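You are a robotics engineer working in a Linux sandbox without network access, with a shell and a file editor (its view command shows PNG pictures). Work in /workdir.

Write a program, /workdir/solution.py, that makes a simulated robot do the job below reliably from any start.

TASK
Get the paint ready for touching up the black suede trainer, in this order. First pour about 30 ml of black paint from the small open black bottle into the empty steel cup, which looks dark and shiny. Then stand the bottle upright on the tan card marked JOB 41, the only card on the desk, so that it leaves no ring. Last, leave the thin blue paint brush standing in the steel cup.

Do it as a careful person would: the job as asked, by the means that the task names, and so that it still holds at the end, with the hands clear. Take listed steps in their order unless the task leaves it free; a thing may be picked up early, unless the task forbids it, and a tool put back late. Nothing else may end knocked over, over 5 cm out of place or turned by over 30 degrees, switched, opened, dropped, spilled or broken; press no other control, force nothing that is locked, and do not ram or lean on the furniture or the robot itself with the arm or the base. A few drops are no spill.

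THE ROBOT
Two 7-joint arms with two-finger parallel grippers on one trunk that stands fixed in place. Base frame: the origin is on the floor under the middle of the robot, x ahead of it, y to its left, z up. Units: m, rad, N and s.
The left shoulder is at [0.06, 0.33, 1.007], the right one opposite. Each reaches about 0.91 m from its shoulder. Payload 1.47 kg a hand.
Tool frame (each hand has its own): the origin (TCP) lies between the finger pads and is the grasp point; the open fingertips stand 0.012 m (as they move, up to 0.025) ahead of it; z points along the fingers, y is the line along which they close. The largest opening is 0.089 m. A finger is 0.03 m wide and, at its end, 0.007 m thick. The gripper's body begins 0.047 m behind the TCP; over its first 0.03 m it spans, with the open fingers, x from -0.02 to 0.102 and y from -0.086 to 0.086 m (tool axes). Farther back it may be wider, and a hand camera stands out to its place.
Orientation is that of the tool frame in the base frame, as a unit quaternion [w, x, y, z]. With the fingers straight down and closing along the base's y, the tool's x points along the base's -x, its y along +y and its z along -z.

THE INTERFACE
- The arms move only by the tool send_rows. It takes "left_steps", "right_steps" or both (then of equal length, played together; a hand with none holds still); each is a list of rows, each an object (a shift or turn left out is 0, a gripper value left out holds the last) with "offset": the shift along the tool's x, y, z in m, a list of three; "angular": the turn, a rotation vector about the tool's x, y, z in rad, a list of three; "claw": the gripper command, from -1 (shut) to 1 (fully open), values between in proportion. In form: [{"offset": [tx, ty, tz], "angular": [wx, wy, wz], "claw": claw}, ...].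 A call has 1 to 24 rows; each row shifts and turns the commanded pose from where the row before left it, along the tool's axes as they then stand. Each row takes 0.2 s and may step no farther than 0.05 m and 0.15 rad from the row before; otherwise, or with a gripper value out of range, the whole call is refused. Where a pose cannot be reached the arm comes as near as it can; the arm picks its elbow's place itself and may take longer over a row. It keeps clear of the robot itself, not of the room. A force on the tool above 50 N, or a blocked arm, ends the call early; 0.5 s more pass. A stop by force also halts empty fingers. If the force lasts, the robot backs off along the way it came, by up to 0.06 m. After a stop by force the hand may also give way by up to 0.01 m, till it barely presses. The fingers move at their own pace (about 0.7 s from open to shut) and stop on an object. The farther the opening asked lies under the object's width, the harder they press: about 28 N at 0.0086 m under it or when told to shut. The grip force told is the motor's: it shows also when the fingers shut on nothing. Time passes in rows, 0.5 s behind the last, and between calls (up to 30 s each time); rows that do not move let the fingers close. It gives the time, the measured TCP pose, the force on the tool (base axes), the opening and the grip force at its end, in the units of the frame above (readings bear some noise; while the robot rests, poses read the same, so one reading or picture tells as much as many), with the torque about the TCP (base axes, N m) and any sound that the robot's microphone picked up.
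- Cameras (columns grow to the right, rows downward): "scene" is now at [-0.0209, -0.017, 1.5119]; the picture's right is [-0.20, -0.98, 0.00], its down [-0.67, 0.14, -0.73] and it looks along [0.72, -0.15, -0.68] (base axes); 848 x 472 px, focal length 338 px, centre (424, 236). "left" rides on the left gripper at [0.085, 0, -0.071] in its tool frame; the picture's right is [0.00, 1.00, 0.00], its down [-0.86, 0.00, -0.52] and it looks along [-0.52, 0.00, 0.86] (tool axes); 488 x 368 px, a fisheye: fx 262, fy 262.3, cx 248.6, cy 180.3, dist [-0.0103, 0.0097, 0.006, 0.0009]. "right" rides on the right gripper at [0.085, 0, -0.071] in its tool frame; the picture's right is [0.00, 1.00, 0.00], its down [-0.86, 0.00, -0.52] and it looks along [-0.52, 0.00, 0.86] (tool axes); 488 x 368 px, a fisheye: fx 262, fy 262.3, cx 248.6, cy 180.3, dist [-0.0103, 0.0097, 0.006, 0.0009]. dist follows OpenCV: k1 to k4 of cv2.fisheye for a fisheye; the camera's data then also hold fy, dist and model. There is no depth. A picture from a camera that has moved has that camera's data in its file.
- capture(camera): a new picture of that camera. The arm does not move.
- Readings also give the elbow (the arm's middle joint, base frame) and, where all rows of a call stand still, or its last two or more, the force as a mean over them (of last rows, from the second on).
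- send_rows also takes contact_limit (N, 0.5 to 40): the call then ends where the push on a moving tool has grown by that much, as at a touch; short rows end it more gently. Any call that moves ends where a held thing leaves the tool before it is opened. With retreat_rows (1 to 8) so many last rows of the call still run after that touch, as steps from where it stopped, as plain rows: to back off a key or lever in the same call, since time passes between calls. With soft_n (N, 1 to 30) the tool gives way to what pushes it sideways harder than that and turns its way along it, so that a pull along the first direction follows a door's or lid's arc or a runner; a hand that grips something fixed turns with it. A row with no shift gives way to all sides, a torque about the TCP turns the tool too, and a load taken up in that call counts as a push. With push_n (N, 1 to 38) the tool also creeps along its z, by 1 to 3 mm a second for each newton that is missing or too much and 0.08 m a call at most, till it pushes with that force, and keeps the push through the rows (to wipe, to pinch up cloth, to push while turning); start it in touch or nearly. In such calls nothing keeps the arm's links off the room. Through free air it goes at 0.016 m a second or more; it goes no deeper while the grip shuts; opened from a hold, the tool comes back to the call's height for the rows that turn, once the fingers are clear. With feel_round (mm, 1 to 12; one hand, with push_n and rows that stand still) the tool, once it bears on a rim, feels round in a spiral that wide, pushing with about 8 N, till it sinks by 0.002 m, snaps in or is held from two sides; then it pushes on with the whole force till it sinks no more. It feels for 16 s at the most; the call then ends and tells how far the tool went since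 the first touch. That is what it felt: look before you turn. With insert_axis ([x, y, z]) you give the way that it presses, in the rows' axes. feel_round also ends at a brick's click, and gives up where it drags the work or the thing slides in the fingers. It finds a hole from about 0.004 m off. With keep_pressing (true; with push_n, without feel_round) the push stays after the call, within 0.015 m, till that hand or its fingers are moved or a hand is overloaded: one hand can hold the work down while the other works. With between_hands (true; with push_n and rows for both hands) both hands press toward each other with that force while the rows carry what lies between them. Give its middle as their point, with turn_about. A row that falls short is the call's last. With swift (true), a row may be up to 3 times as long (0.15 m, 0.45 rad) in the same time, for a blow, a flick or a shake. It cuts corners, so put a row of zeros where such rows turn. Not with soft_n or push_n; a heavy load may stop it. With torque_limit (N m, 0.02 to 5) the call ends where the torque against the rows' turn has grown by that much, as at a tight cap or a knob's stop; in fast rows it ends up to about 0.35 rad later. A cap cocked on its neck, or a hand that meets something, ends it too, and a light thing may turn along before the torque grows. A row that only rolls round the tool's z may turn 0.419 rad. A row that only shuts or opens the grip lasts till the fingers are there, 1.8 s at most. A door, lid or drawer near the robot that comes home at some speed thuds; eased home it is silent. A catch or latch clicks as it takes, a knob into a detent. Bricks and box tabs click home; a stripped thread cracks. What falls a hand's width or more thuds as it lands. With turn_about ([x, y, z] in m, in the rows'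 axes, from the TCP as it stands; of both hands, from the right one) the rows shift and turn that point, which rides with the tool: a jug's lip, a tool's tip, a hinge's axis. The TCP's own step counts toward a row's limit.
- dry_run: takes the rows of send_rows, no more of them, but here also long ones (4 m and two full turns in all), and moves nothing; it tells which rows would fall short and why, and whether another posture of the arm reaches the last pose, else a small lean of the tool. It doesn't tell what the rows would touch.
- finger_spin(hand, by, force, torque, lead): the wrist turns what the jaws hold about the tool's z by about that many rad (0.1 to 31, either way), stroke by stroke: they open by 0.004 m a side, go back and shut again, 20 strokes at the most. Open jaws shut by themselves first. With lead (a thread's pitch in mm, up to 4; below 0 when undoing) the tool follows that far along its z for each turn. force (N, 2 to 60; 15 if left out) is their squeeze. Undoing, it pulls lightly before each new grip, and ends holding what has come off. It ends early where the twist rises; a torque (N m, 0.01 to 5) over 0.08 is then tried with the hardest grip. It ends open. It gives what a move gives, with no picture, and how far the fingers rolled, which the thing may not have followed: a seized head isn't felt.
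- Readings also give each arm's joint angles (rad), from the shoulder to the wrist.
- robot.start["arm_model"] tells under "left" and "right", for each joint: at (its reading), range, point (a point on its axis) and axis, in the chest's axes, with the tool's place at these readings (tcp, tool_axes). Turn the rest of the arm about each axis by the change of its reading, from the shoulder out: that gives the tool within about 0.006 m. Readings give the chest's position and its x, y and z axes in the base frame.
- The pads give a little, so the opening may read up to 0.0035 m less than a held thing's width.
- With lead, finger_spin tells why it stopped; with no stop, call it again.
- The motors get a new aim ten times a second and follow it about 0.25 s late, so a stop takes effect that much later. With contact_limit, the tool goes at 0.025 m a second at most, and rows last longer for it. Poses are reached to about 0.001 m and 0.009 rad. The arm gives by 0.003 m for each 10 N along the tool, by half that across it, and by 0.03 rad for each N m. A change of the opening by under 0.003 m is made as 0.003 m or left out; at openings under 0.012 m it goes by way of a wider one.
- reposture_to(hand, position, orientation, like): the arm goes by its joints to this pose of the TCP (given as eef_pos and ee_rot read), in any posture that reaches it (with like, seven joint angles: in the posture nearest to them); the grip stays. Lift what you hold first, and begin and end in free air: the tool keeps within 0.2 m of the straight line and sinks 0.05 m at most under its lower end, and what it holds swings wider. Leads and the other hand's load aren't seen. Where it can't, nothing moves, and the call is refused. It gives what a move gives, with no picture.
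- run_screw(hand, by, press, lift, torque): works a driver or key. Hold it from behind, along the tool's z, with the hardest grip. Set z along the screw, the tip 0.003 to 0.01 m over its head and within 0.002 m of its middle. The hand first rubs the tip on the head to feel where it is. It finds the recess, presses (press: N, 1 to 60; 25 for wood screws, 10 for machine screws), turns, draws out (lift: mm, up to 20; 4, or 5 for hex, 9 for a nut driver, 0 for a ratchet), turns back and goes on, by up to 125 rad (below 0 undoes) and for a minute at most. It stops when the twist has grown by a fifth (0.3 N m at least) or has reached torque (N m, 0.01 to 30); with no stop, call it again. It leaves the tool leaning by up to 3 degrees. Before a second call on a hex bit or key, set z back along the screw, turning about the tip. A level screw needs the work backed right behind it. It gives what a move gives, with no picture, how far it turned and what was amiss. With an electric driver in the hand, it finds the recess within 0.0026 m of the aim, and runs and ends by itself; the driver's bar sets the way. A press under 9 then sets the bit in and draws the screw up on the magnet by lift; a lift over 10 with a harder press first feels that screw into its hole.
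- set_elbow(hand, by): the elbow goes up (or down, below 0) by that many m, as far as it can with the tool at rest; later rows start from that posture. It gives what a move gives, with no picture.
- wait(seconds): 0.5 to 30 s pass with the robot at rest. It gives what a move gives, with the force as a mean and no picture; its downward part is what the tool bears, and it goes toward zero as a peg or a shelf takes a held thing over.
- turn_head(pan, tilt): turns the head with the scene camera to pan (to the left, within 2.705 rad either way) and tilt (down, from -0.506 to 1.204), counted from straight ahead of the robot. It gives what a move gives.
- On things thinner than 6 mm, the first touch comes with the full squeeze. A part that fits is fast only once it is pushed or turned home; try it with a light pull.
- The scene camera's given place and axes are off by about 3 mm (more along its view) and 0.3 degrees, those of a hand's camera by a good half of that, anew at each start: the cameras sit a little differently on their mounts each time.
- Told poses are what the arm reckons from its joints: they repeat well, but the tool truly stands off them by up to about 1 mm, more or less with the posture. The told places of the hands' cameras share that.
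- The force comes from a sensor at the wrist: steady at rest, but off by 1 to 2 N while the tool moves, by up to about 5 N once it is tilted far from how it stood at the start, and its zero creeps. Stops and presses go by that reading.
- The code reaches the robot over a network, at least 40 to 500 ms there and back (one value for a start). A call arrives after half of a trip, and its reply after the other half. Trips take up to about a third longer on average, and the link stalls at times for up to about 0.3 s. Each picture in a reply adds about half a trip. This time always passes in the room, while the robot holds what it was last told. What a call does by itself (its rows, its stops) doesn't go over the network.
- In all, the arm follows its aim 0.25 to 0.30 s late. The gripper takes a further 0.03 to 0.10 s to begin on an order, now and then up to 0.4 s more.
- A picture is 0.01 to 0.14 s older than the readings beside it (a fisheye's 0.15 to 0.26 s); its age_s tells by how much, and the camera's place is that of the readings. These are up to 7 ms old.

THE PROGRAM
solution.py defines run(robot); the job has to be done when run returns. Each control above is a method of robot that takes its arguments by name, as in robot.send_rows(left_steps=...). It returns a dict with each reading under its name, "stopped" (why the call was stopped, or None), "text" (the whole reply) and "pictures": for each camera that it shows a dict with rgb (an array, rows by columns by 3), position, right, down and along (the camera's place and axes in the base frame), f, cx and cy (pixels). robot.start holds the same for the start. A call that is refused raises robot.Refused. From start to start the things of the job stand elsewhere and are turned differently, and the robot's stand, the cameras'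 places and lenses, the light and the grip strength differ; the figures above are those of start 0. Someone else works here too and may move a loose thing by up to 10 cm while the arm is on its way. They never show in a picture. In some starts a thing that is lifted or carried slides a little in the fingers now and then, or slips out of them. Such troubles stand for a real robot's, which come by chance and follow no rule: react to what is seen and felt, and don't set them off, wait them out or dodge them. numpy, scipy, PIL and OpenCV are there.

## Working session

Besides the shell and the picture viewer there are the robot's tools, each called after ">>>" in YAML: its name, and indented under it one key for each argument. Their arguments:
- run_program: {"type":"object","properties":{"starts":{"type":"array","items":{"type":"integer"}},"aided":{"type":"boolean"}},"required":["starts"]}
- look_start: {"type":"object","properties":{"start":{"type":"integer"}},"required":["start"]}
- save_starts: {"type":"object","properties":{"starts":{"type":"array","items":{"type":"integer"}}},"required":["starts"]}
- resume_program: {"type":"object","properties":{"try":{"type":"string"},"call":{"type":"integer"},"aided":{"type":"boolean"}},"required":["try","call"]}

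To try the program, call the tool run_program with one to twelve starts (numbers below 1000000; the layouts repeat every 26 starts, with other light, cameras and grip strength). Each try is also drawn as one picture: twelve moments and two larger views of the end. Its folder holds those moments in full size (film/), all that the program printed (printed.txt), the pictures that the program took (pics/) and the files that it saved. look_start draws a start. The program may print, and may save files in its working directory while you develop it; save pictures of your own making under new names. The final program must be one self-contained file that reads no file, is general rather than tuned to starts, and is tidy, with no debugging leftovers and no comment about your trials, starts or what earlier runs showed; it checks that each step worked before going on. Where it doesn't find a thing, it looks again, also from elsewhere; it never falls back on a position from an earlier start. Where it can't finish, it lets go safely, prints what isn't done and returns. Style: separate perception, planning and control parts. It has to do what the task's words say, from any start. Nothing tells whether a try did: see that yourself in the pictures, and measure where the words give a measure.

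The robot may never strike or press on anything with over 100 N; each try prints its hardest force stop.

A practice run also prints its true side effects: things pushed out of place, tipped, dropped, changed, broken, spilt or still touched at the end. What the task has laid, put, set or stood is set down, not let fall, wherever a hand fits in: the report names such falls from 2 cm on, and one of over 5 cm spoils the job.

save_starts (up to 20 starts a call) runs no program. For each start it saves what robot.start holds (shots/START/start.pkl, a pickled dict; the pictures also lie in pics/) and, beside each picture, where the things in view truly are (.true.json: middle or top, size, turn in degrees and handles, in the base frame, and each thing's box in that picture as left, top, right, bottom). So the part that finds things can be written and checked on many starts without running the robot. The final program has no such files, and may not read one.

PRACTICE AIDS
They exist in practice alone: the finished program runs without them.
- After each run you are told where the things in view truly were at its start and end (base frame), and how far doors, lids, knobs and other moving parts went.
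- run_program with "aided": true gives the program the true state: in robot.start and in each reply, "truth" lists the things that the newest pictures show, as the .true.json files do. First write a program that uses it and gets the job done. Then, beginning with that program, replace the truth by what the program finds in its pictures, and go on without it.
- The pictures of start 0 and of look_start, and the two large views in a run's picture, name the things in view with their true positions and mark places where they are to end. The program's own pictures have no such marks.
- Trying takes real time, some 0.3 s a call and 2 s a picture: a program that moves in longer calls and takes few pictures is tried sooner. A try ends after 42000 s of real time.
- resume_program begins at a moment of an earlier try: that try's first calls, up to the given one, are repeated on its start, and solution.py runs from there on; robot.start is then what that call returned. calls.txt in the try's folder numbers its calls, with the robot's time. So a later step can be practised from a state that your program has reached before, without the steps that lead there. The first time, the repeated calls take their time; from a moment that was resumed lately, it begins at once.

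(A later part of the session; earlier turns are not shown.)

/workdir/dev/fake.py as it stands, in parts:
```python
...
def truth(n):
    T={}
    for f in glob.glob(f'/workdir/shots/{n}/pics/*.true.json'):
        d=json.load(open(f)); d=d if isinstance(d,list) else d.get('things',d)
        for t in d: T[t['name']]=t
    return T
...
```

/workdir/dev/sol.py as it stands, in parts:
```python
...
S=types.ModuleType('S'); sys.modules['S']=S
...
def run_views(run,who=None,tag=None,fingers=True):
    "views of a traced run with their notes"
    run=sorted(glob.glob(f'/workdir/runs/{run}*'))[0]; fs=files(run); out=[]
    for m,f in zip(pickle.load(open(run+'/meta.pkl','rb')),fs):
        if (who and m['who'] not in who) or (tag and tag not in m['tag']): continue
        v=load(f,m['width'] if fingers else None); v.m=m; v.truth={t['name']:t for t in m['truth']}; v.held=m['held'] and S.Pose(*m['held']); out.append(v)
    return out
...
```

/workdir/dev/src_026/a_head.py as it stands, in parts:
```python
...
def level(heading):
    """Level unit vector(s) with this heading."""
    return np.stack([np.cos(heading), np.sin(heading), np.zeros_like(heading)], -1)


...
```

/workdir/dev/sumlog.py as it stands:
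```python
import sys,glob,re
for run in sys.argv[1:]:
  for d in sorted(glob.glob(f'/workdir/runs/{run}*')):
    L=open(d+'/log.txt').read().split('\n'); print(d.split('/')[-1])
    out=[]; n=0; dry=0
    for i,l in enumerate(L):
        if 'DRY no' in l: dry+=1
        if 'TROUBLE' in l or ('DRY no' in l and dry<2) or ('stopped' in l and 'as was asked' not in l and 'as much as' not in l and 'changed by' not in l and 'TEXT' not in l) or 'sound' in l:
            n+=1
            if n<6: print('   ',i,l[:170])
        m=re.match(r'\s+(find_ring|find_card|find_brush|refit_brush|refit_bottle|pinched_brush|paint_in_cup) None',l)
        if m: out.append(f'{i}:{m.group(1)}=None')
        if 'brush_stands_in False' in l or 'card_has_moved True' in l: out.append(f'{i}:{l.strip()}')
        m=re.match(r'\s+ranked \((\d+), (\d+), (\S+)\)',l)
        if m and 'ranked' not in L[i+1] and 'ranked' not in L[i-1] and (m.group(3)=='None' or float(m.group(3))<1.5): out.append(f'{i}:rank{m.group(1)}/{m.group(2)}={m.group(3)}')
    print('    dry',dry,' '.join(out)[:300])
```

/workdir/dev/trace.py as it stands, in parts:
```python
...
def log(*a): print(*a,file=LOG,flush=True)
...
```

>>> run_program:
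  starts: [104,105,106,108,115,117,119,121,124,126,127,109]
  aided: true

```text
start 104: the program ran to its end; ended at 737 s after 318 calls; force stops 0; side effects: none; picture: runs/027_start104/film.png
truly, at the start (base frame, m): black paint bottle middle [0.544, 0.384, 0.737], turned 101.0 degrees; steel cup middle [0.73, -0.335, 0.746], turned 158.0 degrees; job board middle [0.826, -0.113, 0.701], turned 148.0 degrees; paint brush middle [0.558, 0.117, 0.712], turned 131.0 degrees; suede trainer middle [0.569, -0.075, 0.756], turned 125.0 degrees; black paint cap middle [0.49, 0.215, 0.709], turned 15.0 degrees; phone middle [0.554, 0.135, 0.704], turned 1.0 degrees
truly, at the end (base frame, m): black paint bottle middle [0.829, -0.11, 0.739], turned 36.0 degrees; steel cup middle [0.73, -0.335, 0.746], turned 158.0 degrees; job board middle [0.826, -0.113, 0.701], turned 148.0 degrees; paint brush middle [0.744, -0.346, 0.789], turned 139.0 degrees; sauce cap middle [0.697, 0.386, 0.902], turned -78.0 degrees; sauce bottle middle [0.697, 0.386, 0.804], turned -78.0 degrees; flask cap middle [0.802, 0.381, 0.881], turned -78.0 degrees; stud box lid middle [0.595, 0.31, 0.728], turned 1.0 degrees; lock button middle [0.539, 0.3, 0.714], slid to -0.0 (shut 0.0, open 0.001)
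truly, parts that move: brass key turns from -100 (shut) to 100 (open) degrees: -0 at the start, -0 to -0 on the way, -0 at the end; drawer key turns from -100 (shut) to 100 (open) degrees: 0 at the start, 0 to 0 on the way, 0 at the end; padlock key turns from 0 (shut) to 90 (open) degrees: -0 at the start, -0 to -0 on the way, -0 at the end; padlock shackle turns from 0 (shut) to -180 (open) degrees: -183.6 at the start, -183.6 to -183.6 on the way, -183.6 at the end; ticket button slides from 0 (shut) to 2 (open) mm: -0 at the start, -0 to -0 on the way, -0 at the end; lock button slides from 0 (shut) to 1 (open) mm: -0 at the start, -0 to -0 on the way, -0 at the end; unlock button slides from 0 (shut) to 1 (open) mm: -0 at the start, -0 to -0 on the way, -0 at the end; find button slides from 0 (shut) to 1 (open) mm: -0 at the start, -0 to -0 on the way, -0 at the end
gauge 0.0 t 213
dip 76.6 False
gauge 0.0 t 240
Trouble: the right hand lost what it held.
gauge 0.0 t 438
dip 76.6 True
gauge 17.6 t 491
dip 83.3 False
gauge 19.8 t 523
dip 83.1 True
gauge 25.1 t 569
dip 86.4 True
gauge 28.5 t 615
About 29 ml are in the cup.
Done.

start 105: the program ran to its end; ended at 516 s after 274 calls; force stops 0; side effects: none; picture: runs/027_start105/film.png
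truly, at the start (base frame, m): black paint bottle middle [0.8, 0.37, 0.737], turned -45.0 degrees; steel cup middle [0.388, -0.273, 0.746], turned 48.0 degrees; job board middle [0.689, -0.104, 0.701], turned 117.0 degrees; paint brush middle [0.689, 0.183, 0.712], turned 86.0 degrees; suede trainer middle [0.562, 0.04, 0.756], turned 80.0 degrees
truly, at the end (base frame, m): black paint bottle middle [0.475, -0.383, 0.737], turned -128.0 degrees; steel cup middle [0.388, -0.273, 0.746], turned 48.0 degrees; job board middle [0.689, -0.104, 0.701], turned 117.0 degrees; paint brush middle [0.689, 0.183, 0.712], turned 86.0 degrees
truly, parts that move: padlock key turns from 0 (shut) to 90 (open) degrees: -0 at the start, -0 to -0 on the way, -0 at the end; brass key turns from -100 (shut) to 100 (open) degrees: -0 at the start, -0 to -0 on the way, -0 at the end; drawer key turns from -100 (shut) to 100 (open) degrees: 0 at the start, 0 to 0 on the way, 0 at the end; ticket button slides from 0 (shut) to 2 (open) mm: -0 at the start, -0 to -0 on the way, -0 at the end; lock button slides from 0 (shut) to 1 (open) mm: -0 at the start, -0 to -0 on the way, -0 at the end; unlock button slides from 0 (shut) to 1 (open) mm: -0 at the start, -0 to -0 on the way, -0 at the end; find button slides from 0 (shut) to 1 (open) mm: -0 at the start, -0 to -0 on the way, -0 at the end; key ring turns from -20 (shut) to 150 (open) degrees: -1.2 at the start, -1.2 to -1.2 on the way, -1.2 at the end
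Trouble: the right hand has no clear way.
Trouble: the right hand has no clear way.
Trouble: the right hand has no clear way.
Trouble: the right hand has no clear way.
Not done: pour the paint into the cup; stand the bottle on the card; stand the brush in the cup.

start 106: the program ran to its end; ended at 394 s after 202 calls; force stops 0; side effects: none; picture: runs/027_start106/film.png
truly, at the start (base frame, m): black paint bottle middle [0.8, 0.441, 0.737], turned -45.0 degrees; steel cup middle [0.506, -0.226, 0.746], turned -148.0 degrees; job board middle [0.773, -0.237, 0.701], turned -150.0 degrees; paint brush middle [0.689, 0.253, 0.712], turned 86.0 degrees; suede trainer middle [0.562, 0.11, 0.756], turned 80.0 degrees
truly, at the end (base frame, m): black paint bottle middle [0.771, -0.235, 0.739], turned 180.0 degrees; steel cup middle [0.506, -0.226, 0.746], turned -148.0 degrees; job board middle [0.773, -0.237, 0.701], turned -150.0 degrees; paint brush middle [0.522, -0.231, 0.789], turned 162.0 degrees
truly, parts that move: ticket button slides from 0 (shut) to 2 (open) mm: -0 at the start, -0 to -0 on the way, -0 at the end; padlock key turns from 0 (shut) to 90 (open) degrees: -0 at the start, -0 to -0 on the way, -0 at the end; brass key turns from -100 (shut) to 100 (open) degrees: -0 at the start, -0 to -0 on the way, -0 at the end; drawer key turns from -100 (shut) to 100 (open) degrees: 0 at the start, 0 to 0 on the way, 0 at the end; lock button slides from 0 (shut) to 1 (open) mm: -0 at the start, -0 to -0 on the way, -0 at the end; unlock button slides from 0 (shut) to 1 (open) mm: -0 at the start, -0 to -0 on the way, -0 at the end; find button slides from 0 (shut) to 1 (open) mm: -0 at the start, -0 to -0 on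 the way, -0 at the end; key ring turns from -20 (shut) to 150 (open) degrees: -1.2 at the start, -1.2 to -1.2 on the way, -1.2 at the end
gauge 0.0 t 179
dip 76.6 True
gauge 17.6 t 221
dip 84.1 True
gauge 28.5 t 260
About 29 ml are in the cup.
Done.

start 108: the program ran to its end; ended at 386 s after 185 calls; force stops 0; side effects: none; picture: runs/027_start108/film.png
truly, at the start (base frame, m): black paint bottle middle [0.6, 0.344, 0.737], turned -69.0 degrees; steel cup middle [0.557, -0.474, 0.746], turned 33.0 degrees; job board middle [0.889, -0.256, 0.701], turned 135.0 degrees; paint brush middle [0.558, 0.067, 0.712], turned 131.0 degrees; suede trainer middle [0.569, -0.125, 0.756], turned 125.0 degrees; black paint cap middle [0.49, 0.165, 0.709], turned 15.0 degrees; motorbike key middle [0.51, 0.193, 0.705], turned 170.0 degrees; phone middle [0.554, 0.085, 0.704], turned 1.0 degrees; sauce cap middle [0.697, 0.336, 0.902], turned -78.0 degrees
truly, at the end (base frame, m): black paint bottle middle [0.894, -0.252, 0.739], turned -128.0 degrees; steel cup middle [0.557, -0.474, 0.746], turned 33.0 degrees; job board middle [0.889, -0.256, 0.701], turned 135.0 degrees; paint brush middle [0.571, -0.485, 0.788], turned 138.0 degrees; sauce cap middle [0.697, 0.336, 0.902], turned -78.0 degrees; sauce bottle middle [0.697, 0.336, 0.804], turned -78.0 degrees
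truly, parts that move: brass key turns from -100 (shut) to 100 (open) degrees: -0 at the start, -0 to -0 on the way, -0 at the end; drawer key turns from -100 (shut) to 100 (open) degrees: 0 at the start, 0 to 0 on the way, 0 at the end; padlock key turns from 0 (shut) to 90 (open) degrees: -0 at the start, -0 to -0 on the way, -0 at the end; padlock shackle turns from 0 (shut) to -180 (open) degrees: -183.6 at the start, -183.6 to -183.6 on the way, -183.6 at the end; ticket button slides from 0 (shut) to 2 (open) mm: -0 at the start, -0 to -0 on the way, -0 at the end; lock button slides from 0 (shut) to 1 (open) mm: -0 at the start, -0 to -0 on the way, -0 at the end; unlock button slides from 0 (shut) to 1 (open) mm: -0 at the start, -0 to -0 on the way, -0 at the end; find button slides from 0 (shut) to 1 (open) mm: -0 at the start, -0 to -0 on the way, -0 at the end
gauge 0.0 t 192
dip 76.6 True
gauge 22.8 t 237
dip 80.9 True
gauge 28.5 t 277
About 29 ml are in the cup.
Done.

start 115: the program ran to its end; ended at 380 s after 199 calls; force stops 0; side effects: none; picture: runs/027_start115/film.png
truly, at the start (base frame, m): black paint bottle middle [0.542, 0.368, 0.737], turned -87.0 degrees; steel cup middle [0.613, -0.294, 0.746], turned -35.0 degrees; job board middle [0.831, -0.115, 0.701], turned -52.0 degrees; paint brush middle [0.558, 0.117, 0.712], turned 131.0 degrees; black paint cap middle [0.49, 0.215, 0.709], turned 15.0 degrees; phone middle [0.554, 0.135, 0.704], turned 1.0 degrees; motorbike key middle [0.51, 0.243, 0.705], turned 170.0 degrees; padlock key middle [0.582, 0.199, 0.713], turned to -0.0 degrees (shut 0.0, open 90.0); key remote middle [0.526, 0.288, 0.707], turned 46.0 degrees; sauce cap middle [0.697,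 0.386, 0.902], turned -78.0 degrees; brass key middle [0.565, 0.259, 0.706], turned to -0.0 degrees (shut -100.0, open 100.0); padlock middle [0.632, 0.197, 0.711], turned -3.0 degrees; key bunch middle [0.569, 0.275, 0.703], turned 0.0 degrees; stud box lid middle [0.595, 0.31, 0.728], turned 1.0 degrees; empty sachet middle [0.615, 0.136, 0.701], its own corners [[0.6, 0.113, 0.7], [0.63, 0.114, 0.7], [0.629, 0.159, 0.7], [0.599, 0.158, 0.7]], 100% lying open; drawer key middle [0.568, 0.272, 0.701], turned to 0.0 degrees (shut -100.0, open 100.0)
truly, at the end (base frame, m): black paint bottle middle [0.838, -0.114, 0.739], turned -143.0 degrees; steel cup middle [0.613, -0.294, 0.746], turned -35.0 degrees; job board middle [0.831, -0.115, 0.701], turned -52.0 degrees; paint brush middle [0.63, -0.299, 0.789], turned 164.0 degrees; sauce cap middle [0.697, 0.386, 0.902], turned -78.0 degrees; sauce bottle middle [0.697, 0.386, 0.804], turned -78.0 degrees; flask cap middle [0.802, 0.381, 0.881], turned -78.0 degrees; stud box lid middle [0.595, 0.31, 0.728], turned 1.0 degrees
truly, parts that move: padlock key turns from 0 (shut) to 90 (open) degrees: -0 at the start, -0 to -0 on the way, -0 at the end; brass key turns from -100 (shut) to 100 (open) degrees: -0 at the start, -0 to -0 on the way, -0 at the end; drawer key turns from -100 (shut) to 100 (open) degrees: 0 at the start, 0 to 0 on the way, 0 at the end; padlock shackle turns from 0 (shut) to -180 (open) degrees: -183.6 at the start, -183.6 to -183.6 on the way, -183.6 at the end; ticket button slides from 0 (shut) to 2 (open) mm: -0 at the start, -0 to -0 on the way, -0 at the end; unlock button slides from 0 (shut) to 1 (open) mm: -0 at the start, -0 to -0 on the way, -0 at the end; find button slides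 from 0 (shut) to 1 (open) mm: -0 at the start, -0 to -0 on the way, -0 at the end; lock button slides from 0 (shut) to 1 (open) mm: -0 at the start, -0 to -0 on the way, -0 at the end
gauge 0.0 t 168
dip 76.6 True
gauge 15.7 t 212
dip 85.5 True
gauge 27.4 t 251
dip 87.3 True
gauge 29.6 t 290
About 30 ml are in the cup.
Done.

start 117: the program ran to its end; ended at 492 s after 218 calls; force stops 0; side effects: none; picture: runs/027_start117/film.png
truly, at the start (base frame, m): black paint bottle middle [0.871, 0.441, 0.737], turned -45.0 degrees; steel cup middle [0.455, -0.21, 0.746], turned -31.0 degrees; job board middle [0.851, -0.249, 0.701], turned 170.0 degrees; paint brush middle [0.76, 0.254, 0.712], turned 86.0 degrees
truly, at the end (base frame, m): black paint bottle middle [0.854, -0.246, 0.739], turned -114.0 degrees; steel cup middle [0.455, -0.21, 0.746], turned -31.0 degrees; job board middle [0.852, -0.249, 0.701], turned 170.0 degrees; paint brush middle [0.47, -0.219, 0.788], turned 153.0 degrees
truly, parts that move: padlock key turns from 0 (shut) to 90 (open) degrees: -0 at the start, -0 to -0 on the way, -0 at the end; ticket button slides from 0 (shut) to 2 (open) mm: -0 at the start, -0 to -0 on the way, -0 at the end; brass key turns from -100 (shut) to 100 (open) degrees: -0 at the start, -0 to -0 on the way, -0 at the end; drawer key turns from -100 (shut) to 100 (open) degrees: 0 at the start, 0 to 0 on the way, 0 at the end; lock button slides from 0 (shut) to 1 (open) mm: -0 at the start, -0 to -0 on the way, -0 at the end; unlock button slides from 0 (shut) to 1 (open) mm: -0 at the start, -0 to -0 on the way, -0 at the end; find button slides from 0 (shut) to 1 (open) mm: -0 at the start, -0 to -0 on the way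, -0 at the end; key ring turns from -20 (shut) to 150 (open) degrees: -1.2 at the start, -1.2 to -1.2 on the way, -1.2 at the end
gauge 0.0 t 206
dip 76.6 True
gauge 12.8 t 254
dip 87.3 True
gauge 28.5 t 298
About 29 ml are in the cup.
Done.

start 119: the program ran to its end; ended at 436 s after 207 calls; force stops 0; side effects: none; picture: runs/027_start119/film.png
truly, at the start (base frame, m): black paint bottle middle [0.618, 0.344, 0.737], turned -117.0 degrees; steel cup middle [0.665, -0.359, 0.746], turned 99.0 degrees; job board middle [0.878, -0.137, 0.701], turned -100.0 degrees; paint brush middle [0.558, 0.067, 0.712], turned 131.0 degrees; black paint cap middle [0.49, 0.165, 0.709], turned 15.0 degrees; phone middle [0.554, 0.085, 0.704], turned 1.0 degrees; motorbike key middle [0.51, 0.193, 0.705], turned 170.0 degrees; sauce cap middle [0.697, 0.336, 0.902], turned -78.0 degrees
truly, at the end (base frame, m): black paint bottle middle [0.879, -0.134, 0.739], turned -146.0 degrees; steel cup middle [0.665, -0.359, 0.746], turned 99.0 degrees; job board middle [0.878, -0.137, 0.701], turned -100.0 degrees; paint brush middle [0.681, -0.367, 0.789], turned 151.0 degrees; sauce cap middle [0.697, 0.336, 0.902], turned -78.0 degrees; sauce bottle middle [0.697, 0.336, 0.804], turned -78.0 degrees
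truly, parts that move: brass key turns from -100 (shut) to 100 (open) degrees: -0 at the start, -0 to -0 on the way, -0 at the end; drawer key turns from -100 (shut) to 100 (open) degrees: 0 at the start, 0 to 0 on the way, 0 at the end; padlock key turns from 0 (shut) to 90 (open) degrees: -0 at the start, -0 to -0 on the way, -0 at the end; padlock shackle turns from 0 (shut) to -180 (open) degrees: -183.6 at the start, -183.6 to -183.6 on the way, -183.6 at the end; ticket button slides from 0 (shut) to 2 (open) mm: -0 at the start, -0 to -0 on the way, -0 at the end; lock button slides from 0 (shut) to 1 (open) mm: -0 at the start, -0 to -0 on the way, -0 at the end; unlock button slides from 0 (shut) to 1 (open) mm: -0 at the start, -0 to -0 on the way, -0 at the end; find button slides from 0 (shut) to 1 (open) mm: -0 at the start, -0 to -0 on the way, -0 at the end
gauge 0.0 t 202
dip 76.6 True
gauge 17.6 t 248
dip 84.3 True
gauge 27.0 t 291
dip 86.3 True
gauge 30.4 t 333
About 30 ml are in the cup.
Done.

start 121: the program ran to its end; ended at 446 s after 201 calls; force stops 0; side effects: none; picture: runs/027_start121/film.png
truly, at the start (base frame, m): black paint bottle middle [0.863, 0.315, 0.737], turned -12.0 degrees; steel cup middle [0.568, -0.254, 0.746], turned 134.0 degrees; job board middle [0.784, -0.399, 0.701], turned -106.0 degrees; paint brush middle [0.689, 0.112, 0.712], turned 86.0 degrees; suede trainer middle [0.562, -0.031, 0.756], turned 80.0 degrees
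truly, at the end (base frame, m): black paint bottle middle [0.788, -0.396, 0.739], turned -154.0 degrees; steel cup middle [0.568, -0.254, 0.746], turned 134.0 degrees; job board middle [0.784, -0.399, 0.701], turned -106.0 degrees; paint brush middle [0.586, -0.256, 0.788], turned 176.0 degrees
truly, parts that move: padlock key turns from 0 (shut) to 90 (open) degrees: -0 at the start, -0 to -0 on the way, -0 at the end; brass key turns from -100 (shut) to 100 (open) degrees: -0 at the start, -0 to -0 on the way, -0 at the end; drawer key turns from -100 (shut) to 100 (open) degrees: 0 at the start, 0 to 0 on the way, 0 at the end; ticket button slides from 0 (shut) to 2 (open) mm: -0 at the start, -0 to -0 on the way, -0 at the end; pack lid turns from 0 (shut) to 140 (open) degrees: -0 at the start, -0 to -0 on the way, -0 at the end; key ring turns from -20 (shut) to 150 (open) degrees: -1.2 at the start, -1.2 to -1.2 on the way, -1.2 at the end; padlock key ring turns from -120 (shut) to 120 (open) degrees: -3.8 at the start, -3.8 to -3.7 on the way, -3.7 at the end; lock button slides from 0 (shut) to 1 (open) mm: -0 at the start, -0 to -0 on the way, -0 at the end
gauge 0.0 t 205
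dip 76.6 True
gauge 13.2 t 250
dip 87.1 True
gauge 26.6 t 293
dip 89.2 True
gauge 28.5 t 336
About 29 ml are in the cup.
Done.

start 124: the program ran to its end; ended at 346 s after 184 calls; force stops 0; side effects: none; picture: runs/027_start124/film.png
truly, at the start (base frame, m): black paint bottle middle [0.513, 0.316, 0.737], turned 88.0 degrees; steel cup middle [0.527, -0.364, 0.746], turned 140.0 degrees; job board middle [0.883, -0.111, 0.701], turned 98.0 degrees; paint brush middle [0.558, 0.067, 0.712], turned 131.0 degrees; suede trainer middle [0.569, -0.125, 0.756], turned 125.0 degrees; black paint cap middle [0.49, 0.165, 0.709], turned 15.0 degrees
truly, at the end (base frame, m): black paint bottle middle [0.879, -0.112, 0.739], turned 86.0 degrees; steel cup middle [0.527, -0.364, 0.746], turned 140.0 degrees; job board middle [0.883, -0.111, 0.701], turned 97.0 degrees; paint brush middle [0.542, -0.374, 0.789], turned 158.0 degrees; sauce cap middle [0.697, 0.336, 0.902], turned -78.0 degrees; sauce bottle middle [0.697, 0.336, 0.804], turned -78.0 degrees
truly, parts that move: brass key turns from -100 (shut) to 100 (open) degrees: -0 at the start, -0 to -0 on the way, -0 at the end; drawer key turns from -100 (shut) to 100 (open) degrees: 0 at the start, 0 to 0 on the way, 0 at the end; padlock key turns from 0 (shut) to 90 (open) degrees: -0 at the start, -0 to -0 on the way, -0 at the end; padlock shackle turns from 0 (shut) to -180 (open) degrees: -183.6 at the start, -183.6 to -183.6 on the way, -183.6 at the end; ticket button slides from 0 (shut) to 2 (open) mm: -0 at the start, -0 to -0 on the way, -0 at the end; lock button slides from 0 (shut) to 1 (open) mm: -0 at the start, -0 to -0 on the way, -0 at the end;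 unlock button slides from 0 (shut) to 1 (open) mm: -0 at the start, -0 to -0 on the way, -0 at the end; find button slides from 0 (shut) to 1 (open) mm: -0 at the start, -0 to -0 on the way, -0 at the end
gauge 0.0 t 169
dip 76.6 True
gauge 19.5 t 209
dip 82.9 True
gauge 28.1 t 250
About 28 ml are in the cup.
Done.

start 126: the program ran to its end; ended at 360 s after 183 calls; force stops 0; side effects: none; picture: runs/027_start126/film.png
truly, at the start (base frame, m): black paint bottle middle [0.532, 0.423, 0.737], turned 153.0 degrees; steel cup middle [0.706, -0.277, 0.746], turned 144.0 degrees; job board middle [0.799, -0.052, 0.701], turned 25.0 degrees; paint brush middle [0.558, 0.167, 0.712], turned 131.0 degrees; phone middle [0.554, 0.185, 0.704], turned 1.0 degrees; black paint cap middle [0.49, 0.265, 0.709], turned 15.0 degrees; padlock key middle [0.582, 0.249, 0.713], turned to -0.0 degrees (shut 0.0, open 90.0); suede trainer middle [0.569, -0.025, 0.756], turned 125.0 degrees; motorbike key middle [0.51, 0.293, 0.705], turned 170.0 degrees; empty sachet middle [0.615, 0.186, 0.701], its own corners [[0.6, 0.163, 0.7], [0.63, 0.164, 0.7], [0.629, 0.209, 0.7], [0.599, 0.208, 0.7]], 100% lying open; padlock middle [0.632, 0.247, 0.711], turned -3.0 degrees; brass key middle [0.565, 0.309, 0.706], turned to -0.0 degrees (shut -100.0, open 100.0); ticket button middle [0.754, 0.098, 0.801], slid to -0.0 (shut 0.0, open 0.002); key remote middle [0.526, 0.338, 0.707], turned 46.0 degrees; key bunch middle [0.569, 0.325, 0.703], turned 0.0 degrees; stud box lid middle [0.595, 0.36, 0.728], turned 1.0 degrees
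truly, at the end (base frame, m): black paint bottle middle [0.798, -0.051, 0.739], turned 17.0 degrees; steel cup middle [0.706, -0.277, 0.746], turned 144.0 degrees; job board middle [0.799, -0.052, 0.701], turned 25.0 degrees; paint brush middle [0.722, -0.265, 0.792], turned -146.0 degrees; sauce cap middle [0.697, 0.436, 0.902], turned -78.0 degrees; sauce bottle middle [0.697, 0.436, 0.804], turned -78.0 degrees; stud box lid middle [0.595, 0.36, 0.728], turned 1.0 degrees; flask cap middle [0.802, 0.431, 0.881], turned -78.0 degrees; lock button middle [0.539, 0.35, 0.714], slid to -0.0 (shut 0.0, open 0.001); unlock button middle [0.532, 0.342, 0.714], slid to -0.0 (shut 0.0, open 0.001); find button middle [0.524, 0.334, 0.714], slid to -0.0 (shut 0.0, open 0.001); key remote middle [0.526, 0.338, 0.707], turned 46.0 degrees; key bunch middle [0.569, 0.325, 0.703], turned 0.0 degrees; drawer key middle [0.568, 0.322, 0.701], turned to 0.0 degrees (shut -100.0, open 100.0); brass key middle [0.565, 0.309, 0.706], turned to -0.0 degrees (shut -100.0, open 100.0); stud box middle [0.671, 0.361, 0.728], turned 1.0 degrees
truly, parts that move: padlock key turns from 0 (shut) to 90 (open) degrees: -0 at the start, -0 to -0 on the way, -0 at the end; brass key turns from -100 (shut) to 100 (open) degrees: -0 at the start, -0 to -0 on the way, -0 at the end; ticket button slides from 0 (shut) to 2 (open) mm: -0 at the start, -0 to -0 on the way, -0 at the end; drawer key turns from -100 (shut) to 100 (open) degrees: 0 at the start, 0 to 0 on the way, 0 at the end; padlock shackle turns from 0 (shut) to -180 (open) degrees: -183.6 at the start, -183.6 to -183.6 on the way, -183.6 at the end; unlock button slides from 0 (shut) to 1 (open) mm: -0 at the start, -0 to -0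 on the way, -0 at the end; find button slides from 0 (shut) to 1 (open) mm: -0 at the start, -0 to -0 on the way, -0 at the end; lock button slides from 0 (shut) to 1 (open) mm: -0 at the start, -0 to -0 on the way, -0 at the end
gauge 0.0 t 173
dip 76.6 True
gauge 21.3 t 217
dip 81.9 True
gauge 28.5 t 256
About 29 ml are in the cup.
Done.

start 127: the program ran to its end; ended at 474 s after 246 calls; force stops 1, the hardest at 50 N; side effects: none; picture: runs/027_start127/film.png
truly, at the start (base frame, m): black paint bottle middle [0.878, 0.38, 0.737], turned -56.0 degrees; steel cup middle [0.274, -0.153, 0.746], turned -38.0 degrees; job board middle [0.711, -0.202, 0.701], turned -179.0 degrees; paint brush middle [0.689, 0.183, 0.712], turned 86.0 degrees
truly, at the end (base frame, m): black paint bottle middle [0.708, -0.202, 0.739], turned -151.0 degrees; steel cup middle [0.274, -0.153, 0.746], turned -38.0 degrees; job board middle [0.711, -0.201, 0.701], turned -179.0 degrees; paint brush middle [0.264, -0.17, 0.793], turned 52.0 degrees
truly, parts that move: padlock key turns from 0 (shut) to 90 (open) degrees: -0 at the start, -0 to -0 on the way, -0 at the end; brass key turns from -100 (shut) to 100 (open) degrees: -0 at the start, -0 to -0 on the way, -0 at the end; drawer key turns from -100 (shut) to 100 (open) degrees: 0 at the start, 0 to 0 on the way, 0 at the end; ticket button slides from 0 (shut) to 2 (open) mm: -0 at the start, -0 to -0 on the way, -0 at the end; key ring turns from -20 (shut) to 150 (open) degrees: -1.2 at the start, -1.2 to -1.2 on the way, -1.2 at the end; padlock key ring turns from -120 (shut) to 120 (open) degrees: -3.8 at the start, -4.7 to -3.7 on the way, -3.7 at the end; shackle leg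 slides from 0 (shut) to 12 (open) mm: 12 at the start, 12 to 12 on the way, 12 at the end; padlock shackle turns from 0 (shut) to -180 (open) degrees: -183.6 at the start, -183.6 to -183.6 on the way, -183.6 at the end
gauge 0.0 t 180
dip 76.6 True
gauge 23.6 t 224
dip 80.5 True
gauge 28.5 t 268
About 29 ml are in the cup.
Done.

start 109: the program ran to its end; ended at 435 s after 214 calls; force stops 0; side effects: none; picture: runs/027_start109/film.png
truly, at the start (base frame, m): black paint bottle middle [0.521, 0.324, 0.737], turned -91.0 degrees; steel cup middle [0.582, -0.33, 0.746], turned -43.0 degrees; job board middle [0.772, -0.182, 0.701], turned 155.0 degrees; paint brush middle [0.558, 0.067, 0.712], turned 131.0 degrees; black paint cap middle [0.49, 0.165, 0.709], turned 15.0 degrees; suede trainer middle [0.569, -0.125, 0.756], turned 125.0 degrees; phone middle [0.554, 0.085, 0.704], turned 1.0 degrees; motorbike key middle [0.51, 0.193, 0.705], turned 170.0 degrees; padlock key middle [0.582, 0.149, 0.713], turned to -0.0 degrees (shut 0.0, open 90.0); find button middle [0.524, 0.234, 0.714], slid to -0.0 (shut 0.0, open 0.001); key remote middle [0.526, 0.238, 0.707], turned 46.0 degrees; brass key middle [0.565, 0.209, 0.706], turned to -0.0 degrees (shut -100.0, open 100.0); empty sachet middle [0.615, 0.086, 0.701], its own corners [[0.6, 0.063, 0.7], [0.63, 0.064, 0.7], [0.629, 0.109, 0.7], [0.599, 0.108, 0.7]], 100% lying open; padlock middle [0.632, 0.147, 0.711], turned -3.0 degrees; key bunch middle [0.569, 0.225, 0.703], turned 0.0 degrees; drawer key middle [0.568, 0.222, 0.701], turned to 0.0 degrees (shut -100.0, open 100.0)
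truly, at the end (base frame, m): black paint bottle middle [0.774, -0.177, 0.739], turned 157.0 degrees; steel cup middle [0.582, -0.33, 0.746], turned -43.0 degrees; job board middle [0.772, -0.182, 0.701], turned 155.0 degrees; paint brush middle [0.6, -0.332, 0.788], turned 165.0 degrees; sauce cap middle [0.697, 0.336, 0.902], turned -78.0 degrees; sauce bottle middle [0.697, 0.336, 0.804], turned -78.0 degrees
truly, parts that move: padlock key turns from 0 (shut) to 90 (open) degrees: -0 at the start, -0 to -0 on the way, -0 at the end; find button slides from 0 (shut) to 1 (open) mm: -0 at the start, -0 to -0 on the way, -0 at the end; brass key turns from -100 (shut) to 100 (open) degrees: -0 at the start, -0 to -0 on the way, -0 at the end; drawer key turns from -100 (shut) to 100 (open) degrees: 0 at the start, 0 to 0 on the way, 0 at the end; padlock shackle turns from 0 (shut) to -180 (open) degrees: -183.6 at the start, -183.6 to -183.6 on the way, -183.6 at the end; ticket button slides from 0 (shut) to 2 (open) mm: -0 at the start, -0 to -0 on the way, -0 at the end; lock button slides from 0 (shut) to 1 (open) mm: -0 at the start, -0 to -0 on the way, -0 at the end; key ring turns from -20 (shut) to 150 (open) degrees: -1.2 at the start, -1.2 to -1.2 on the way, -1.2 at the end
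gauge 0.0 t 177
dip 76.6 True
gauge 14.3 t 219
dip 84.8 True
gauge 25.5 t 261
dip 88.0 True
gauge 27.4 t 302
dip 89.9 True
gauge 29.6 t 342
About 30 ml are in the cup.
Done.
```

```bash
cd /workdir; python3 dev/sumlog.py 027 | cut -c1-220; grep -v "survey" runs/027_start105/log.txt | sed -n '/pick_bottle/,$p' | awk '/TROUBLE/{print; exit} {print}' | tail -32 | cut -c1-170
```

```text
027_start104
    191 291.9 r send_rows p[ 0.4931 -0.33    0.816 ] w0.0000 F[0.0, 0.5, -0.2] q[-1.38  0.5   1.51  2.68 -2.06  0.94  2.31] stopped in row 10 (right hand): the held thing left th
    212 TROUBLE the right hand lost what it held ['pick_bottle', 'grip_bottle', 'travel', 'wait', '_check_load']
    dry 0 
027_start105
    114   DRY no right hand would fall short: row 1 (row 1: the arm would meet the robot's body; short by 0.096 m and 0.367 rad; another posture of the arm reaches the last pose)
    119 TROUBLE the right hand has no clear way ['goes_through', 'pour', 'sight_cup', 'sight', 'plan']
    128 TROUBLE the right hand has no clear way ['goes_through', 'pour', 'sight_cup', 'sight', 'plan']
    232 TROUBLE the right hand has no clear way ['goes_through', 'pour', 'sight_cup', 'sight', 'plan']
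    333 TROUBLE the right hand has no clear way ['goes_through', 'pour', 'sight_cup', 'sight', 'plan']
    dry 14 329:rank1/20=-1.51 331:rank1/20=-1.51
027_start106
    217 317.6 l send_rows p[0.6871 0.2186 0.7388] w0.0000 F[-0.31, 0.57, 2.4] q[-0.39  1.14  0.94  1.36 -1.07  1.19 -0.92] stopped in row 1 (left hand): the held thing left the t
    dry 0 242:find_brush=None
027_start108
    dry 0 207:rank162/105=1.31
027_start109
    dry 0 
027_start115
    dry 0 
027_start117
    239 408.1 l send_rows p[0.7608 0.2233 0.7384] w0.0000 F[-0.6, 0.24, 1.69] q[-0.35  1.46  1.25  0.96 -1.32  1.31 -1.14] stopped in row 1 (left hand): the held thing left the t
    dry 0 207:rank127/105=1.24 223:find_brush=None 229:rank69/105=0.81 264:find_brush=None 269:rank55/105=0.51
027_start119
    dry 0 43:rank47/44=1.25 51:rank57/44=1.34 239:rank144/105=1.39
027_start121
    dry 0 
027_start124
    dry 0 185:rank36/315=0.59
027_start126
    dry 0 241:rank27/9=0.81
027_start127
    168   DRY no right hand would fall short: row 1, 2 (row 1: the arm would meet the robot's body; short by 0.023 m and 0.209 rad; another posture of the arm reaches the last po
    222 331.3 l send_rows p[0.6887 0.1528 0.7384] w0.0000 F[-0.27, 0.48, 1.94] q[-0.32  1.37  1.22  1.22 -1.35  1.41 -0.8 ] stopped in row 1 (left hand): the force on the tool pa
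    285 399.0 l send_rows p[0.6852 0.1542 0.7386] w0.0000 F[-0.25, 0.57, 2.34] q[-0.33  1.34  1.19  1.25 -1.31  1.38 -0.83] stopped in row 1 (left hand): the held thing left the 
    dry 1 43:rank26/44=1.27 115:rank3/13=-1.99 125:rank75/169=-1.88 140:rank8/13=-1.36 152:rank74/169=-1.78 166:rank8/13=-1.64 179:rank60/20=-0.31 186:rank782/315=0.99 201:rank21/9=0.95 248:find_brush=None 270:find_brush
   ranked (20, 9, 4.47)
149.8 l send_rows p[0.3969 0.1554 1.0214] w0.0699 F[-0.1, 0.0, 0.7] q[-1.56  1.38  2.3   2.74 -1.35  1.16  0.88] 
153.5 l send_rows p[0.4512 0.5599 1.0585] w0.0699 F[-0.2, 0.0, 0.6] q[-2.05  1.63  2.23  2.3  -1.33  1.51  0.3 ] 
   ranked (298, 169, 3.25)
   ranked (459, 315, 4.56)
   ranked (356, 169, 3.33)
   ranked (523, 315, 4.61)
   ranked (391, 169, 3.43)
   ranked (565, 315, 4.65)
157.1 r send_rows p[ 0.4493 -0.5595  1.0584] w0.0699 F[0.54, -0.11, -0.57] q[-2.12  1.56  2.19  2.31 -1.28  1.41  0.27] 
   ranked (47, 33, 7.88)
159.0 r set_elbow p[ 0.4492 -0.5594  1.0585] w0.0699 F[0.2, 0.0, -0.7] q[-2.59  0.91  2.16  2.39 -0.67  0.8  -0.09] 
164.1 r send_rows p[ 0.3674 -0.0835  0.981 ] w0.0699 F[0.0, -1.3, 0.1] q[-1.31  1.25  1.84  2.42 -0.44  1.   -1.09] 
167.0 r send_rows p[ 0.3662 -0.0833  0.8303] w0.0699 F[0.4, -0.7, 0.1] q[-1.22  1.26  1.41  2.5  -0.66  0.74 -1.24] 
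  VIEW 25 right pick_bottle  black paint bottle[0.367, -0.083, 0.737]t0 steel cup[0.388, -0.273, 0.746]t0 paint brush[0.689, 0.183, 0.712]t22
   find_ring [ 0.3698 -0.0798  0.7002]
169.4 r send_rows p[ 0.3706 -0.0795  0.8201] w0.0699 F[0.2, -0.8, 0.1] q[-1.19  1.27  1.37  2.49 -0.68  0.71 -1.25] 
173.8 r send_rows p[ 0.3693 -0.0803  0.7368] w0.0699 F[0.4, -0.9, 0.6] q[-1.07  1.32  1.13  2.43 -0.79  0.59 -1.32] 
  VIEW 26 right grip_bottle  black paint bottle[0.367, -0.083, 0.737]t0 steel cup[0.388, -0.273, 0.746]t0 paint brush[0.689, 0.183, 0.712]t22
   refit_bottle (array([ 26.3,   0.5, -23.8]), 'tilt', 0.0, array([ 0.3699, -0.08  ,  0.7352]))
176.0 r send_rows p[ 0.3695 -0.0805  0.7367] w0.0462 F[0.29, -0.87, 0.31] q[-1.07  1.32  1.13  2.43 -0.79  0.59 -1.32] 
  VIEW 27 right grip_bottle  black paint bottle[0.37, -0.082, 0.737]t0 steel cup[0.388, -0.273, 0.746]t0 paint brush[0.689, 0.183, 0.712]t22
   refit_bottle (array([ 26.3,   3.2, -23.8]), 'tilt', 0.0, array([ 0.3725, -0.0791,  0.7351]))
181.4 r send_rows p[ 0.3689 -0.0793  0.9008] w0.0462 F[0.4, -1.0, -0.9] q[-1.27  1.25  1.62  2.48 -0.56  0.85 -1.18] 
   ranked (2, 20, 2.56)
183.6 r set_elbow p[ 0.3693 -0.0794  0.9005] w0.0462 F[0.2, -0.6, -0.8] q[-1.26  1.35  1.62  2.47 -0.67  0.91 -1.09] 
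  DRY no right hand would fall short: row 1 (row 1: the arm would meet the robot's body; short by 0.096 m and 0.367 rad; another posture of the arm reaches the last pose)
  DRY no right hand would fall short: row 1 (row 1: the arm would meet the robot's body; short by 0.061 m and 0.279 rad; another posture of the arm reaches the last pose)
   ranked (2, 20, 2.56)
  DRY no right hand would fall short: row 1 (row 1: the arm would meet the robot's body; short by 0.096 m and 0.367 rad; another posture of the arm reaches the last pose)
  DRY no right hand would fall short: row 1 (row 1: the arm would meet the robot's body; short by 0.061 m and 0.279 rad; another posture of the arm reaches the last pose)
TROUBLE the right hand has no clear way ['goes_through', 'pour', 'sight_cup', 'sight', 'plan']
```

```bash
cd /workdir && grep -n "50 N\|above 50\|force" runs/027_start127/log.txt | grep -v "_force" | cut -c1-260 | head -5; awk '/refit_brush/{f=1} f' runs/027_start127/log.txt | grep -E "^[0-9]|VIEW|brush|TROUBLE" | head -32 | cut -c1-200 | sed -E 's/q\[[^]]*\]//'
```

```text
84:123.4 l send_rows p[ 0.462  -0.2436  0.7405] w0.0472 F[0.2, 0.1, 0.9] q[ 0.13  1.32  1.11  1.66 -2.16  0.83  1.46] stopped in row 10 (left hand): the force on the tool changed by as much as was asked; the commanded pose now lies on the row's line, as far al
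196:291.6 r send_rows p[ 0.7132 -0.2011  0.7367] w0.0468 F[0.5, 0.4, 1.7] q[-1.95 -1.34  2.03  1.8   2.33  0.64 -1.34] stopped in row 12 (right hand): the force on the tool changed by as much as was asked; the commanded pose now lies on the row's line, as far 
221:328.6 l send_rows p[0.6879 0.1529 0.7349] w0.0216 F[-0.1, 0.2, 0.5] q[-0.33  1.37  1.23  1.22 -1.35  1.4  -0.8 ] stopped in row 7 (left hand): the force on the tool changed by as much as was asked; the commanded pose now lies on the row's line, as far alon
223:331.3 l send_rows p[0.6887 0.1528 0.7384] w0.0000 F[-0.27, 0.48, 1.94] q[-0.32  1.37  1.22  1.22 -1.35  1.41 -0.8 ] stopped in row 1 (left hand): the force on the tool passed its limit at 50 N (the readings are from after the stop); the commanded pose is n
228:left_mean force: [-0.27, 0.48, 1.94]
   refit_brush Brush(butt=array([0.6834, 0.0903, 0.706 ]), way=array([ 0.0735,  0.9973, -0.    ]))
324.6 l send_rows p[0.6889 0.1522 0.7678] w0.0216 F[-0.01, 0.1, 0.36]  
326.6 l send_rows p[0.6879 0.1532 0.7395] w0.0216 F[0.1, 0.4, 0.2]  
328.6 l send_rows p[0.6879 0.1529 0.7349] w0.0216 F[-0.1, 0.2, 0.5]  stopped in row 7 (left hand): the force on the tool changed by as much as was asked; th
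330.1 l send_rows p[0.688  0.1527 0.7359] w0.0216 F[0.1, 0.3, 0.2]  
331.3 l send_rows p[0.6887 0.1528 0.7384] w0.0000 F[-0.27, 0.48, 1.94]  stopped in row 1 (left hand): the force on the tool passed its limit at 50 N (the re
332.4 l send_rows p[0.6879 0.1531 0.7362] w0.0220 F[-0.05, 0.46, 1.49]  
336.2 l send_rows p[0.6878 0.1515 0.8657] w0.0220 F[0.0, 0.1, -0.1]  
337.4 l set_elbow p[0.688  0.1517 0.866 ] w0.0220 F[-0.2, 0.3, 0.3]  
341.0 l send_rows p[0.6601 0.2222 0.8958] w0.0220 F[-0.1, 0.6, 0.3]  
  VIEW 40 left look_around_load  black paint bottle[0.708, -0.202, 0.739]t0 steel cup[0.274, -0.153, 0.746]t0 paint brush[0.689, 0.184, 0.712]t68
   find_brush None
342.5 l set_elbow p[0.6603 0.2228 0.8966] w0.0220 F[0.0, 0.1, 0.1]  
346.1 l send_rows p[0.6403 0.1762 0.8954] w0.0220 F[-0.2, 0.0, 0.3]  
  VIEW 41 left look_around_load  black paint bottle[0.708, -0.202, 0.739]t0 steel cup[0.274, -0.153, 0.746]t0 paint brush[0.689, 0.184, 0.712]t68
   find_brush Brush(butt=array([0.6822, 0.0924, 0.706 ]), way=array([ 0.0744,  0.9972, -0.    ]))
352.0 l send_rows p[0.6869 0.155  0.8657] w0.0220 F[-0.2, -0.1, 0.0]  
353.0 l send_rows p[0.6871 0.1552 0.8657] w0.0400 F[-0.16, -0.01, 0.2]  
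357.9 l send_rows p[0.6863 0.154  0.7666] w0.0400 F[0.1, 0.3, 0.3]  
  VIEW 42 left pick_brush  black paint bottle[0.708, -0.202, 0.739]t0 steel cup[0.274, -0.153, 0.746]t0 paint brush[0.689, 0.184, 0.712]t68
   refit_brush Brush(butt=array([0.682 , 0.0924, 0.706 ]), way=array([ 0.0837,  0.9965, -0.    ]))
359.1 l send_rows p[0.6863 0.154  0.7669] w0.0220 F[0.03, 0.34, 0.32]  
361.2 l send_rows p[0.6877 0.1541 0.7397] w0.0220 F[-0.3, 0.2, 0.3]  
363.2 l send_rows p[0.6879 0.1542 0.7348] w0.0220 F[0.0, -0.2, 0.6]  stopped in row 7 (left hand): the force on the tool changed by as much as was asked; th
364.6 l send_rows p[0.688  0.1544 0.7359] w0.0220 F[-0.3, -0.1, 0.3]  
365.9 l send_rows p[0.6883 0.1537 0.7383] w0.0000 F[-0.08, 0.2, 3.1]  
367.4 l send_rows p[0.6881 0.1536 0.7384] w0.0220 F[0.01, -0.04, 0.49]  
371.2 l send_rows p[0.6859 0.1544 0.8635] w0.0220 F[-0.1, 0.1, 0.1]  
374.9 l send_rows p[0.6592 0.2244 0.8963] w0.0220 F[-0.1, 0.4, 0.0]  
  VIEW 43 left look_around_load  black paint bottle[0.708, -0.202, 0.739]t0 steel cup[0.274, -0.153, 0.746]t0 paint brush[0.687, 0.184, 0.712]t112
   find_brush None
378.8 l send_rows p[0.6398 0.1791 0.8953] w0.0220 F[-0.2, 0.1, 0.5]  
```

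```bash
cd /workdir && cat > dev/t51.py <<'E'
from sol import *
import re
for d in sorted(sum((glob.glob(f'/workdir/runs/{p}*') for p in sys.argv[1:]),[])):
    L=[l for l in open(d+'/log.txt') if re.match(r'[\d.]+ [lr] send_rows|\s+VIEW|\s+refit_brush',l)]
    vs={v.m['n']:v for v in run_views(d.split('/')[-1],who=['pick_brush'],fingers=False)}
    for i,l in enumerate(L):
        if 'refit_brush Brush' in l:
            v=vs[int(L[i-1].split()[1])]; seq=[]
            for m in L[i+1:i+9]:
                g=re.match(r'[\d.]+ [lr] send_rows p\[(.*?)\] w([\d.]+) F\[(.*?)\]',m)
                if g: seq.append((np.array(g[1].split(),float),float(g[2]),eval(g[3])[2],'stopped' in m))
            k=next(j for j,s in enumerate(seq) if s[1]<0.015); R=v.tool.R; t=v.truth['paint brush']
            way=S.level(np.radians(t['yaw'])); tip=seq[k-1][0]+R@S.PINCH_AT
            print(d[-3:],v.m['hand'][0],f"lean{np.degrees(np.arcsin(R[2,0])):4.0f} roll{np.degrees(np.arcsin(R[2,1])):3.0f} side{np.cross(way,tip-t['centre'])[2]*1000:5.1f} along{way@(tip-t['centre'])*1000:4.0f}",' '.join(f"{s[0][2]:.4f}{'*' if s[3] else ''}/{s[2]:.1f}" for s in seq[k-3:k+1]),'w',seq[k][1])
E
timeout 300 python3 dev/t51.py 019 020 022 027
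```

```text
t13 l lean  -0 roll -0 side -2.7 along -24 0.7413/-0.1 0.7336*/0.6 0.7336/0.2 0.7347/0.4 w 0.006
rt3 r lean  -0 roll -0 side -1.2 along -31 0.7428/0.1 0.7339*/0.2 0.7339/-0.1 0.7345/0.6 w 0.0056
rt6 l lean  -0 roll -0 side -2.1 along -26 0.7387/0.1 0.7337*/0.3 0.7349/0.1 0.7348/0.1 w 0.006
rt8 r lean  -0 roll  0 side  0.3 along -32 0.7403/0.6 0.7336*/1.2 0.7337/0.8 0.7347/1.4 w 0.0056
t57 l lean  -7 roll  0 side  1.5 along -30 0.7439/-0.4 0.7350*/0.5 0.7350/0.0 0.7385*/1.4 w 0.0
t57 l lean  -0 roll -0 side  2.2 along -29 0.7439/-0.1 0.7337*/0.3 0.7337/0.2 0.7347/-0.1 w 0.0055
t59 l lean  -0 roll  0 side  2.0 along -31 0.7414/-0.1 0.7341*/-0.3 0.7341/-0.5 0.7355/-0.5 w 0.0058
t62 r lean  -0 roll  0 side -0.4 along -27 0.7440/0.6 0.7341*/0.8 0.7354/0.7 0.7354/0.6 w 0.0061
t66 l lean  -0 roll -0 side -2.6 along -30 0.7448/0.3 0.7339*/0.4 0.7339/0.4 0.7346/0.4 w 0.0056
t68 r lean  -0 roll  0 side  2.7 along -30 0.7407/0.0 0.7334*/0.2 0.7346/-0.1 0.7346/-0.1 w 0.0055
t71 l lean  -0 roll -0 side -1.7 along -28 0.7478/0.2 0.7333*/0.6 0.7333/0.5 0.7343/0.3 w 0.006
t73 r lean   0 roll -0 side  1.8 along -28 0.7450/0.0 0.7330*/0.4 0.7331/-0.3 0.7342/-0.1 w 0.0059
t61 r lean  -0 roll -0 side  0.8 along -26 0.7437/-0.1 0.7338*/0.2 0.7347/-0.2 0.7346/-0.2 w 0.0061
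t66 l lean   0 roll  0 side -2.0 along -31 0.7438/0.2 0.7339*/0.3 0.7349/0.1 0.7349/0.1 w 0.0056
t68 r lean  -0 roll  0 side  2.7 along -30 0.7409/0.3 0.7339*/0.3 0.7351/0.1 0.7350/0.1 w 0.006
t73 r lean  -0 roll -0 side  1.6 along -28 0.7451/0.2 0.7341*/0.3 0.7350/-0.1 0.7350/-0.1 w 0.0059
t76 r lean  -0 roll  0 side -0.9 along -28 0.7434/0.1 0.7339*/0.3 0.7353/-0.1 0.7352/-0.1 w 0.0061
t77 r lean   0 roll -0 side -0.0 along -30 0.7413/0.3 0.7337*/0.7 0.7346/0.4 0.7345/0.4 w 0.0056
104 r lean  -0 roll  0 side -1.3 along -30 0.7438/0.4 0.7343*/0.1 0.7353/-0.1 0.7353/-0.1 w 0.0059
106 l lean  -7 roll -0 side  0.2 along -32 0.7428/0.0 0.7352*/0.6 0.7362/0.2 0.7388*/2.4 w 0.0
106 l lean  -0 roll -0 side -0.1 along -29 0.7422/0.0 0.7335*/0.8 0.7348/0.0 0.7347/0.1 w 0.006
108 r lean  -0 roll -0 side -0.7 along -25 0.7415/0.1 0.7342*/0.4 0.7350/0.1 0.7350/0.2 w 0.006
109 l lean   0 roll -0 side  1.1 along -29 0.7402/0.0 0.7334*/0.2 0.7346/0.3 0.7345/0.2 w 0.0059
115 l lean   0 roll -0 side -0.1 along -32 0.7417/0.4 0.7339*/0.4 0.7349/0.2 0.7350/0.4 w 0.0054
117 l lean   0 roll -4 side  1.6 along -33 0.7405/0.2 0.7351*/0.1 0.7361/0.1 0.7384/2.7 w 0.0
117 l lean   0 roll -4 side  0.8 along -30 0.7414/0.0 0.7349*/0.3 0.7359/-0.2 0.7384*/1.7 w 0.0
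117 l lean  -7 roll -4 side  1.0 along -31 0.7408/0.0 0.7366*/0.4 0.7377/-0.1 0.7376/-0.1 w 0.0044
119 r lean   0 roll -0 side  0.1 along -26 0.7402/-0.6 0.7339*/0.2 0.7348/0.0 0.7346/-0.1 w 0.0059
121 l lean   0 roll  0 side -0.8 along -29 0.7426/0.1 0.7337*/0.7 0.7346/0.2 0.7346/0.4 w 0.0061
124 l lean  -0 roll  0 side  2.6 along -30 0.7398/0.3 0.7336*/0.6 0.7346/0.0 0.7345/0.2 w 0.0056
126 r lean  -0 roll  0 side  0.2 along -28 0.7441/-0.2 0.7353*/0.0 0.7363/-0.1 0.7362/-0.2 w 0.0061
127 l lean  -7 roll  0 side -1.1 along -28 0.7395/0.2 0.7349*/0.5 0.7359/0.2 0.7384*/1.9 w 0.0
127 l lean  -7 roll  0 side -1.5 along -27 0.7397/0.3 0.7348*/0.6 0.7359/0.3 0.7383/3.1 w 0.0
127 l lean  -7 roll  0 side -0.7 along -27 0.7393/0.3 0.7349*/0.4 0.7359/0.3 0.7386*/2.3 w 0.0
127 l lean  -7 roll  0 side -0.7 along -26 0.7392/0.3 0.7350*/0.7 0.7360/0.1 0.7360/0.1 w 0.0048
```

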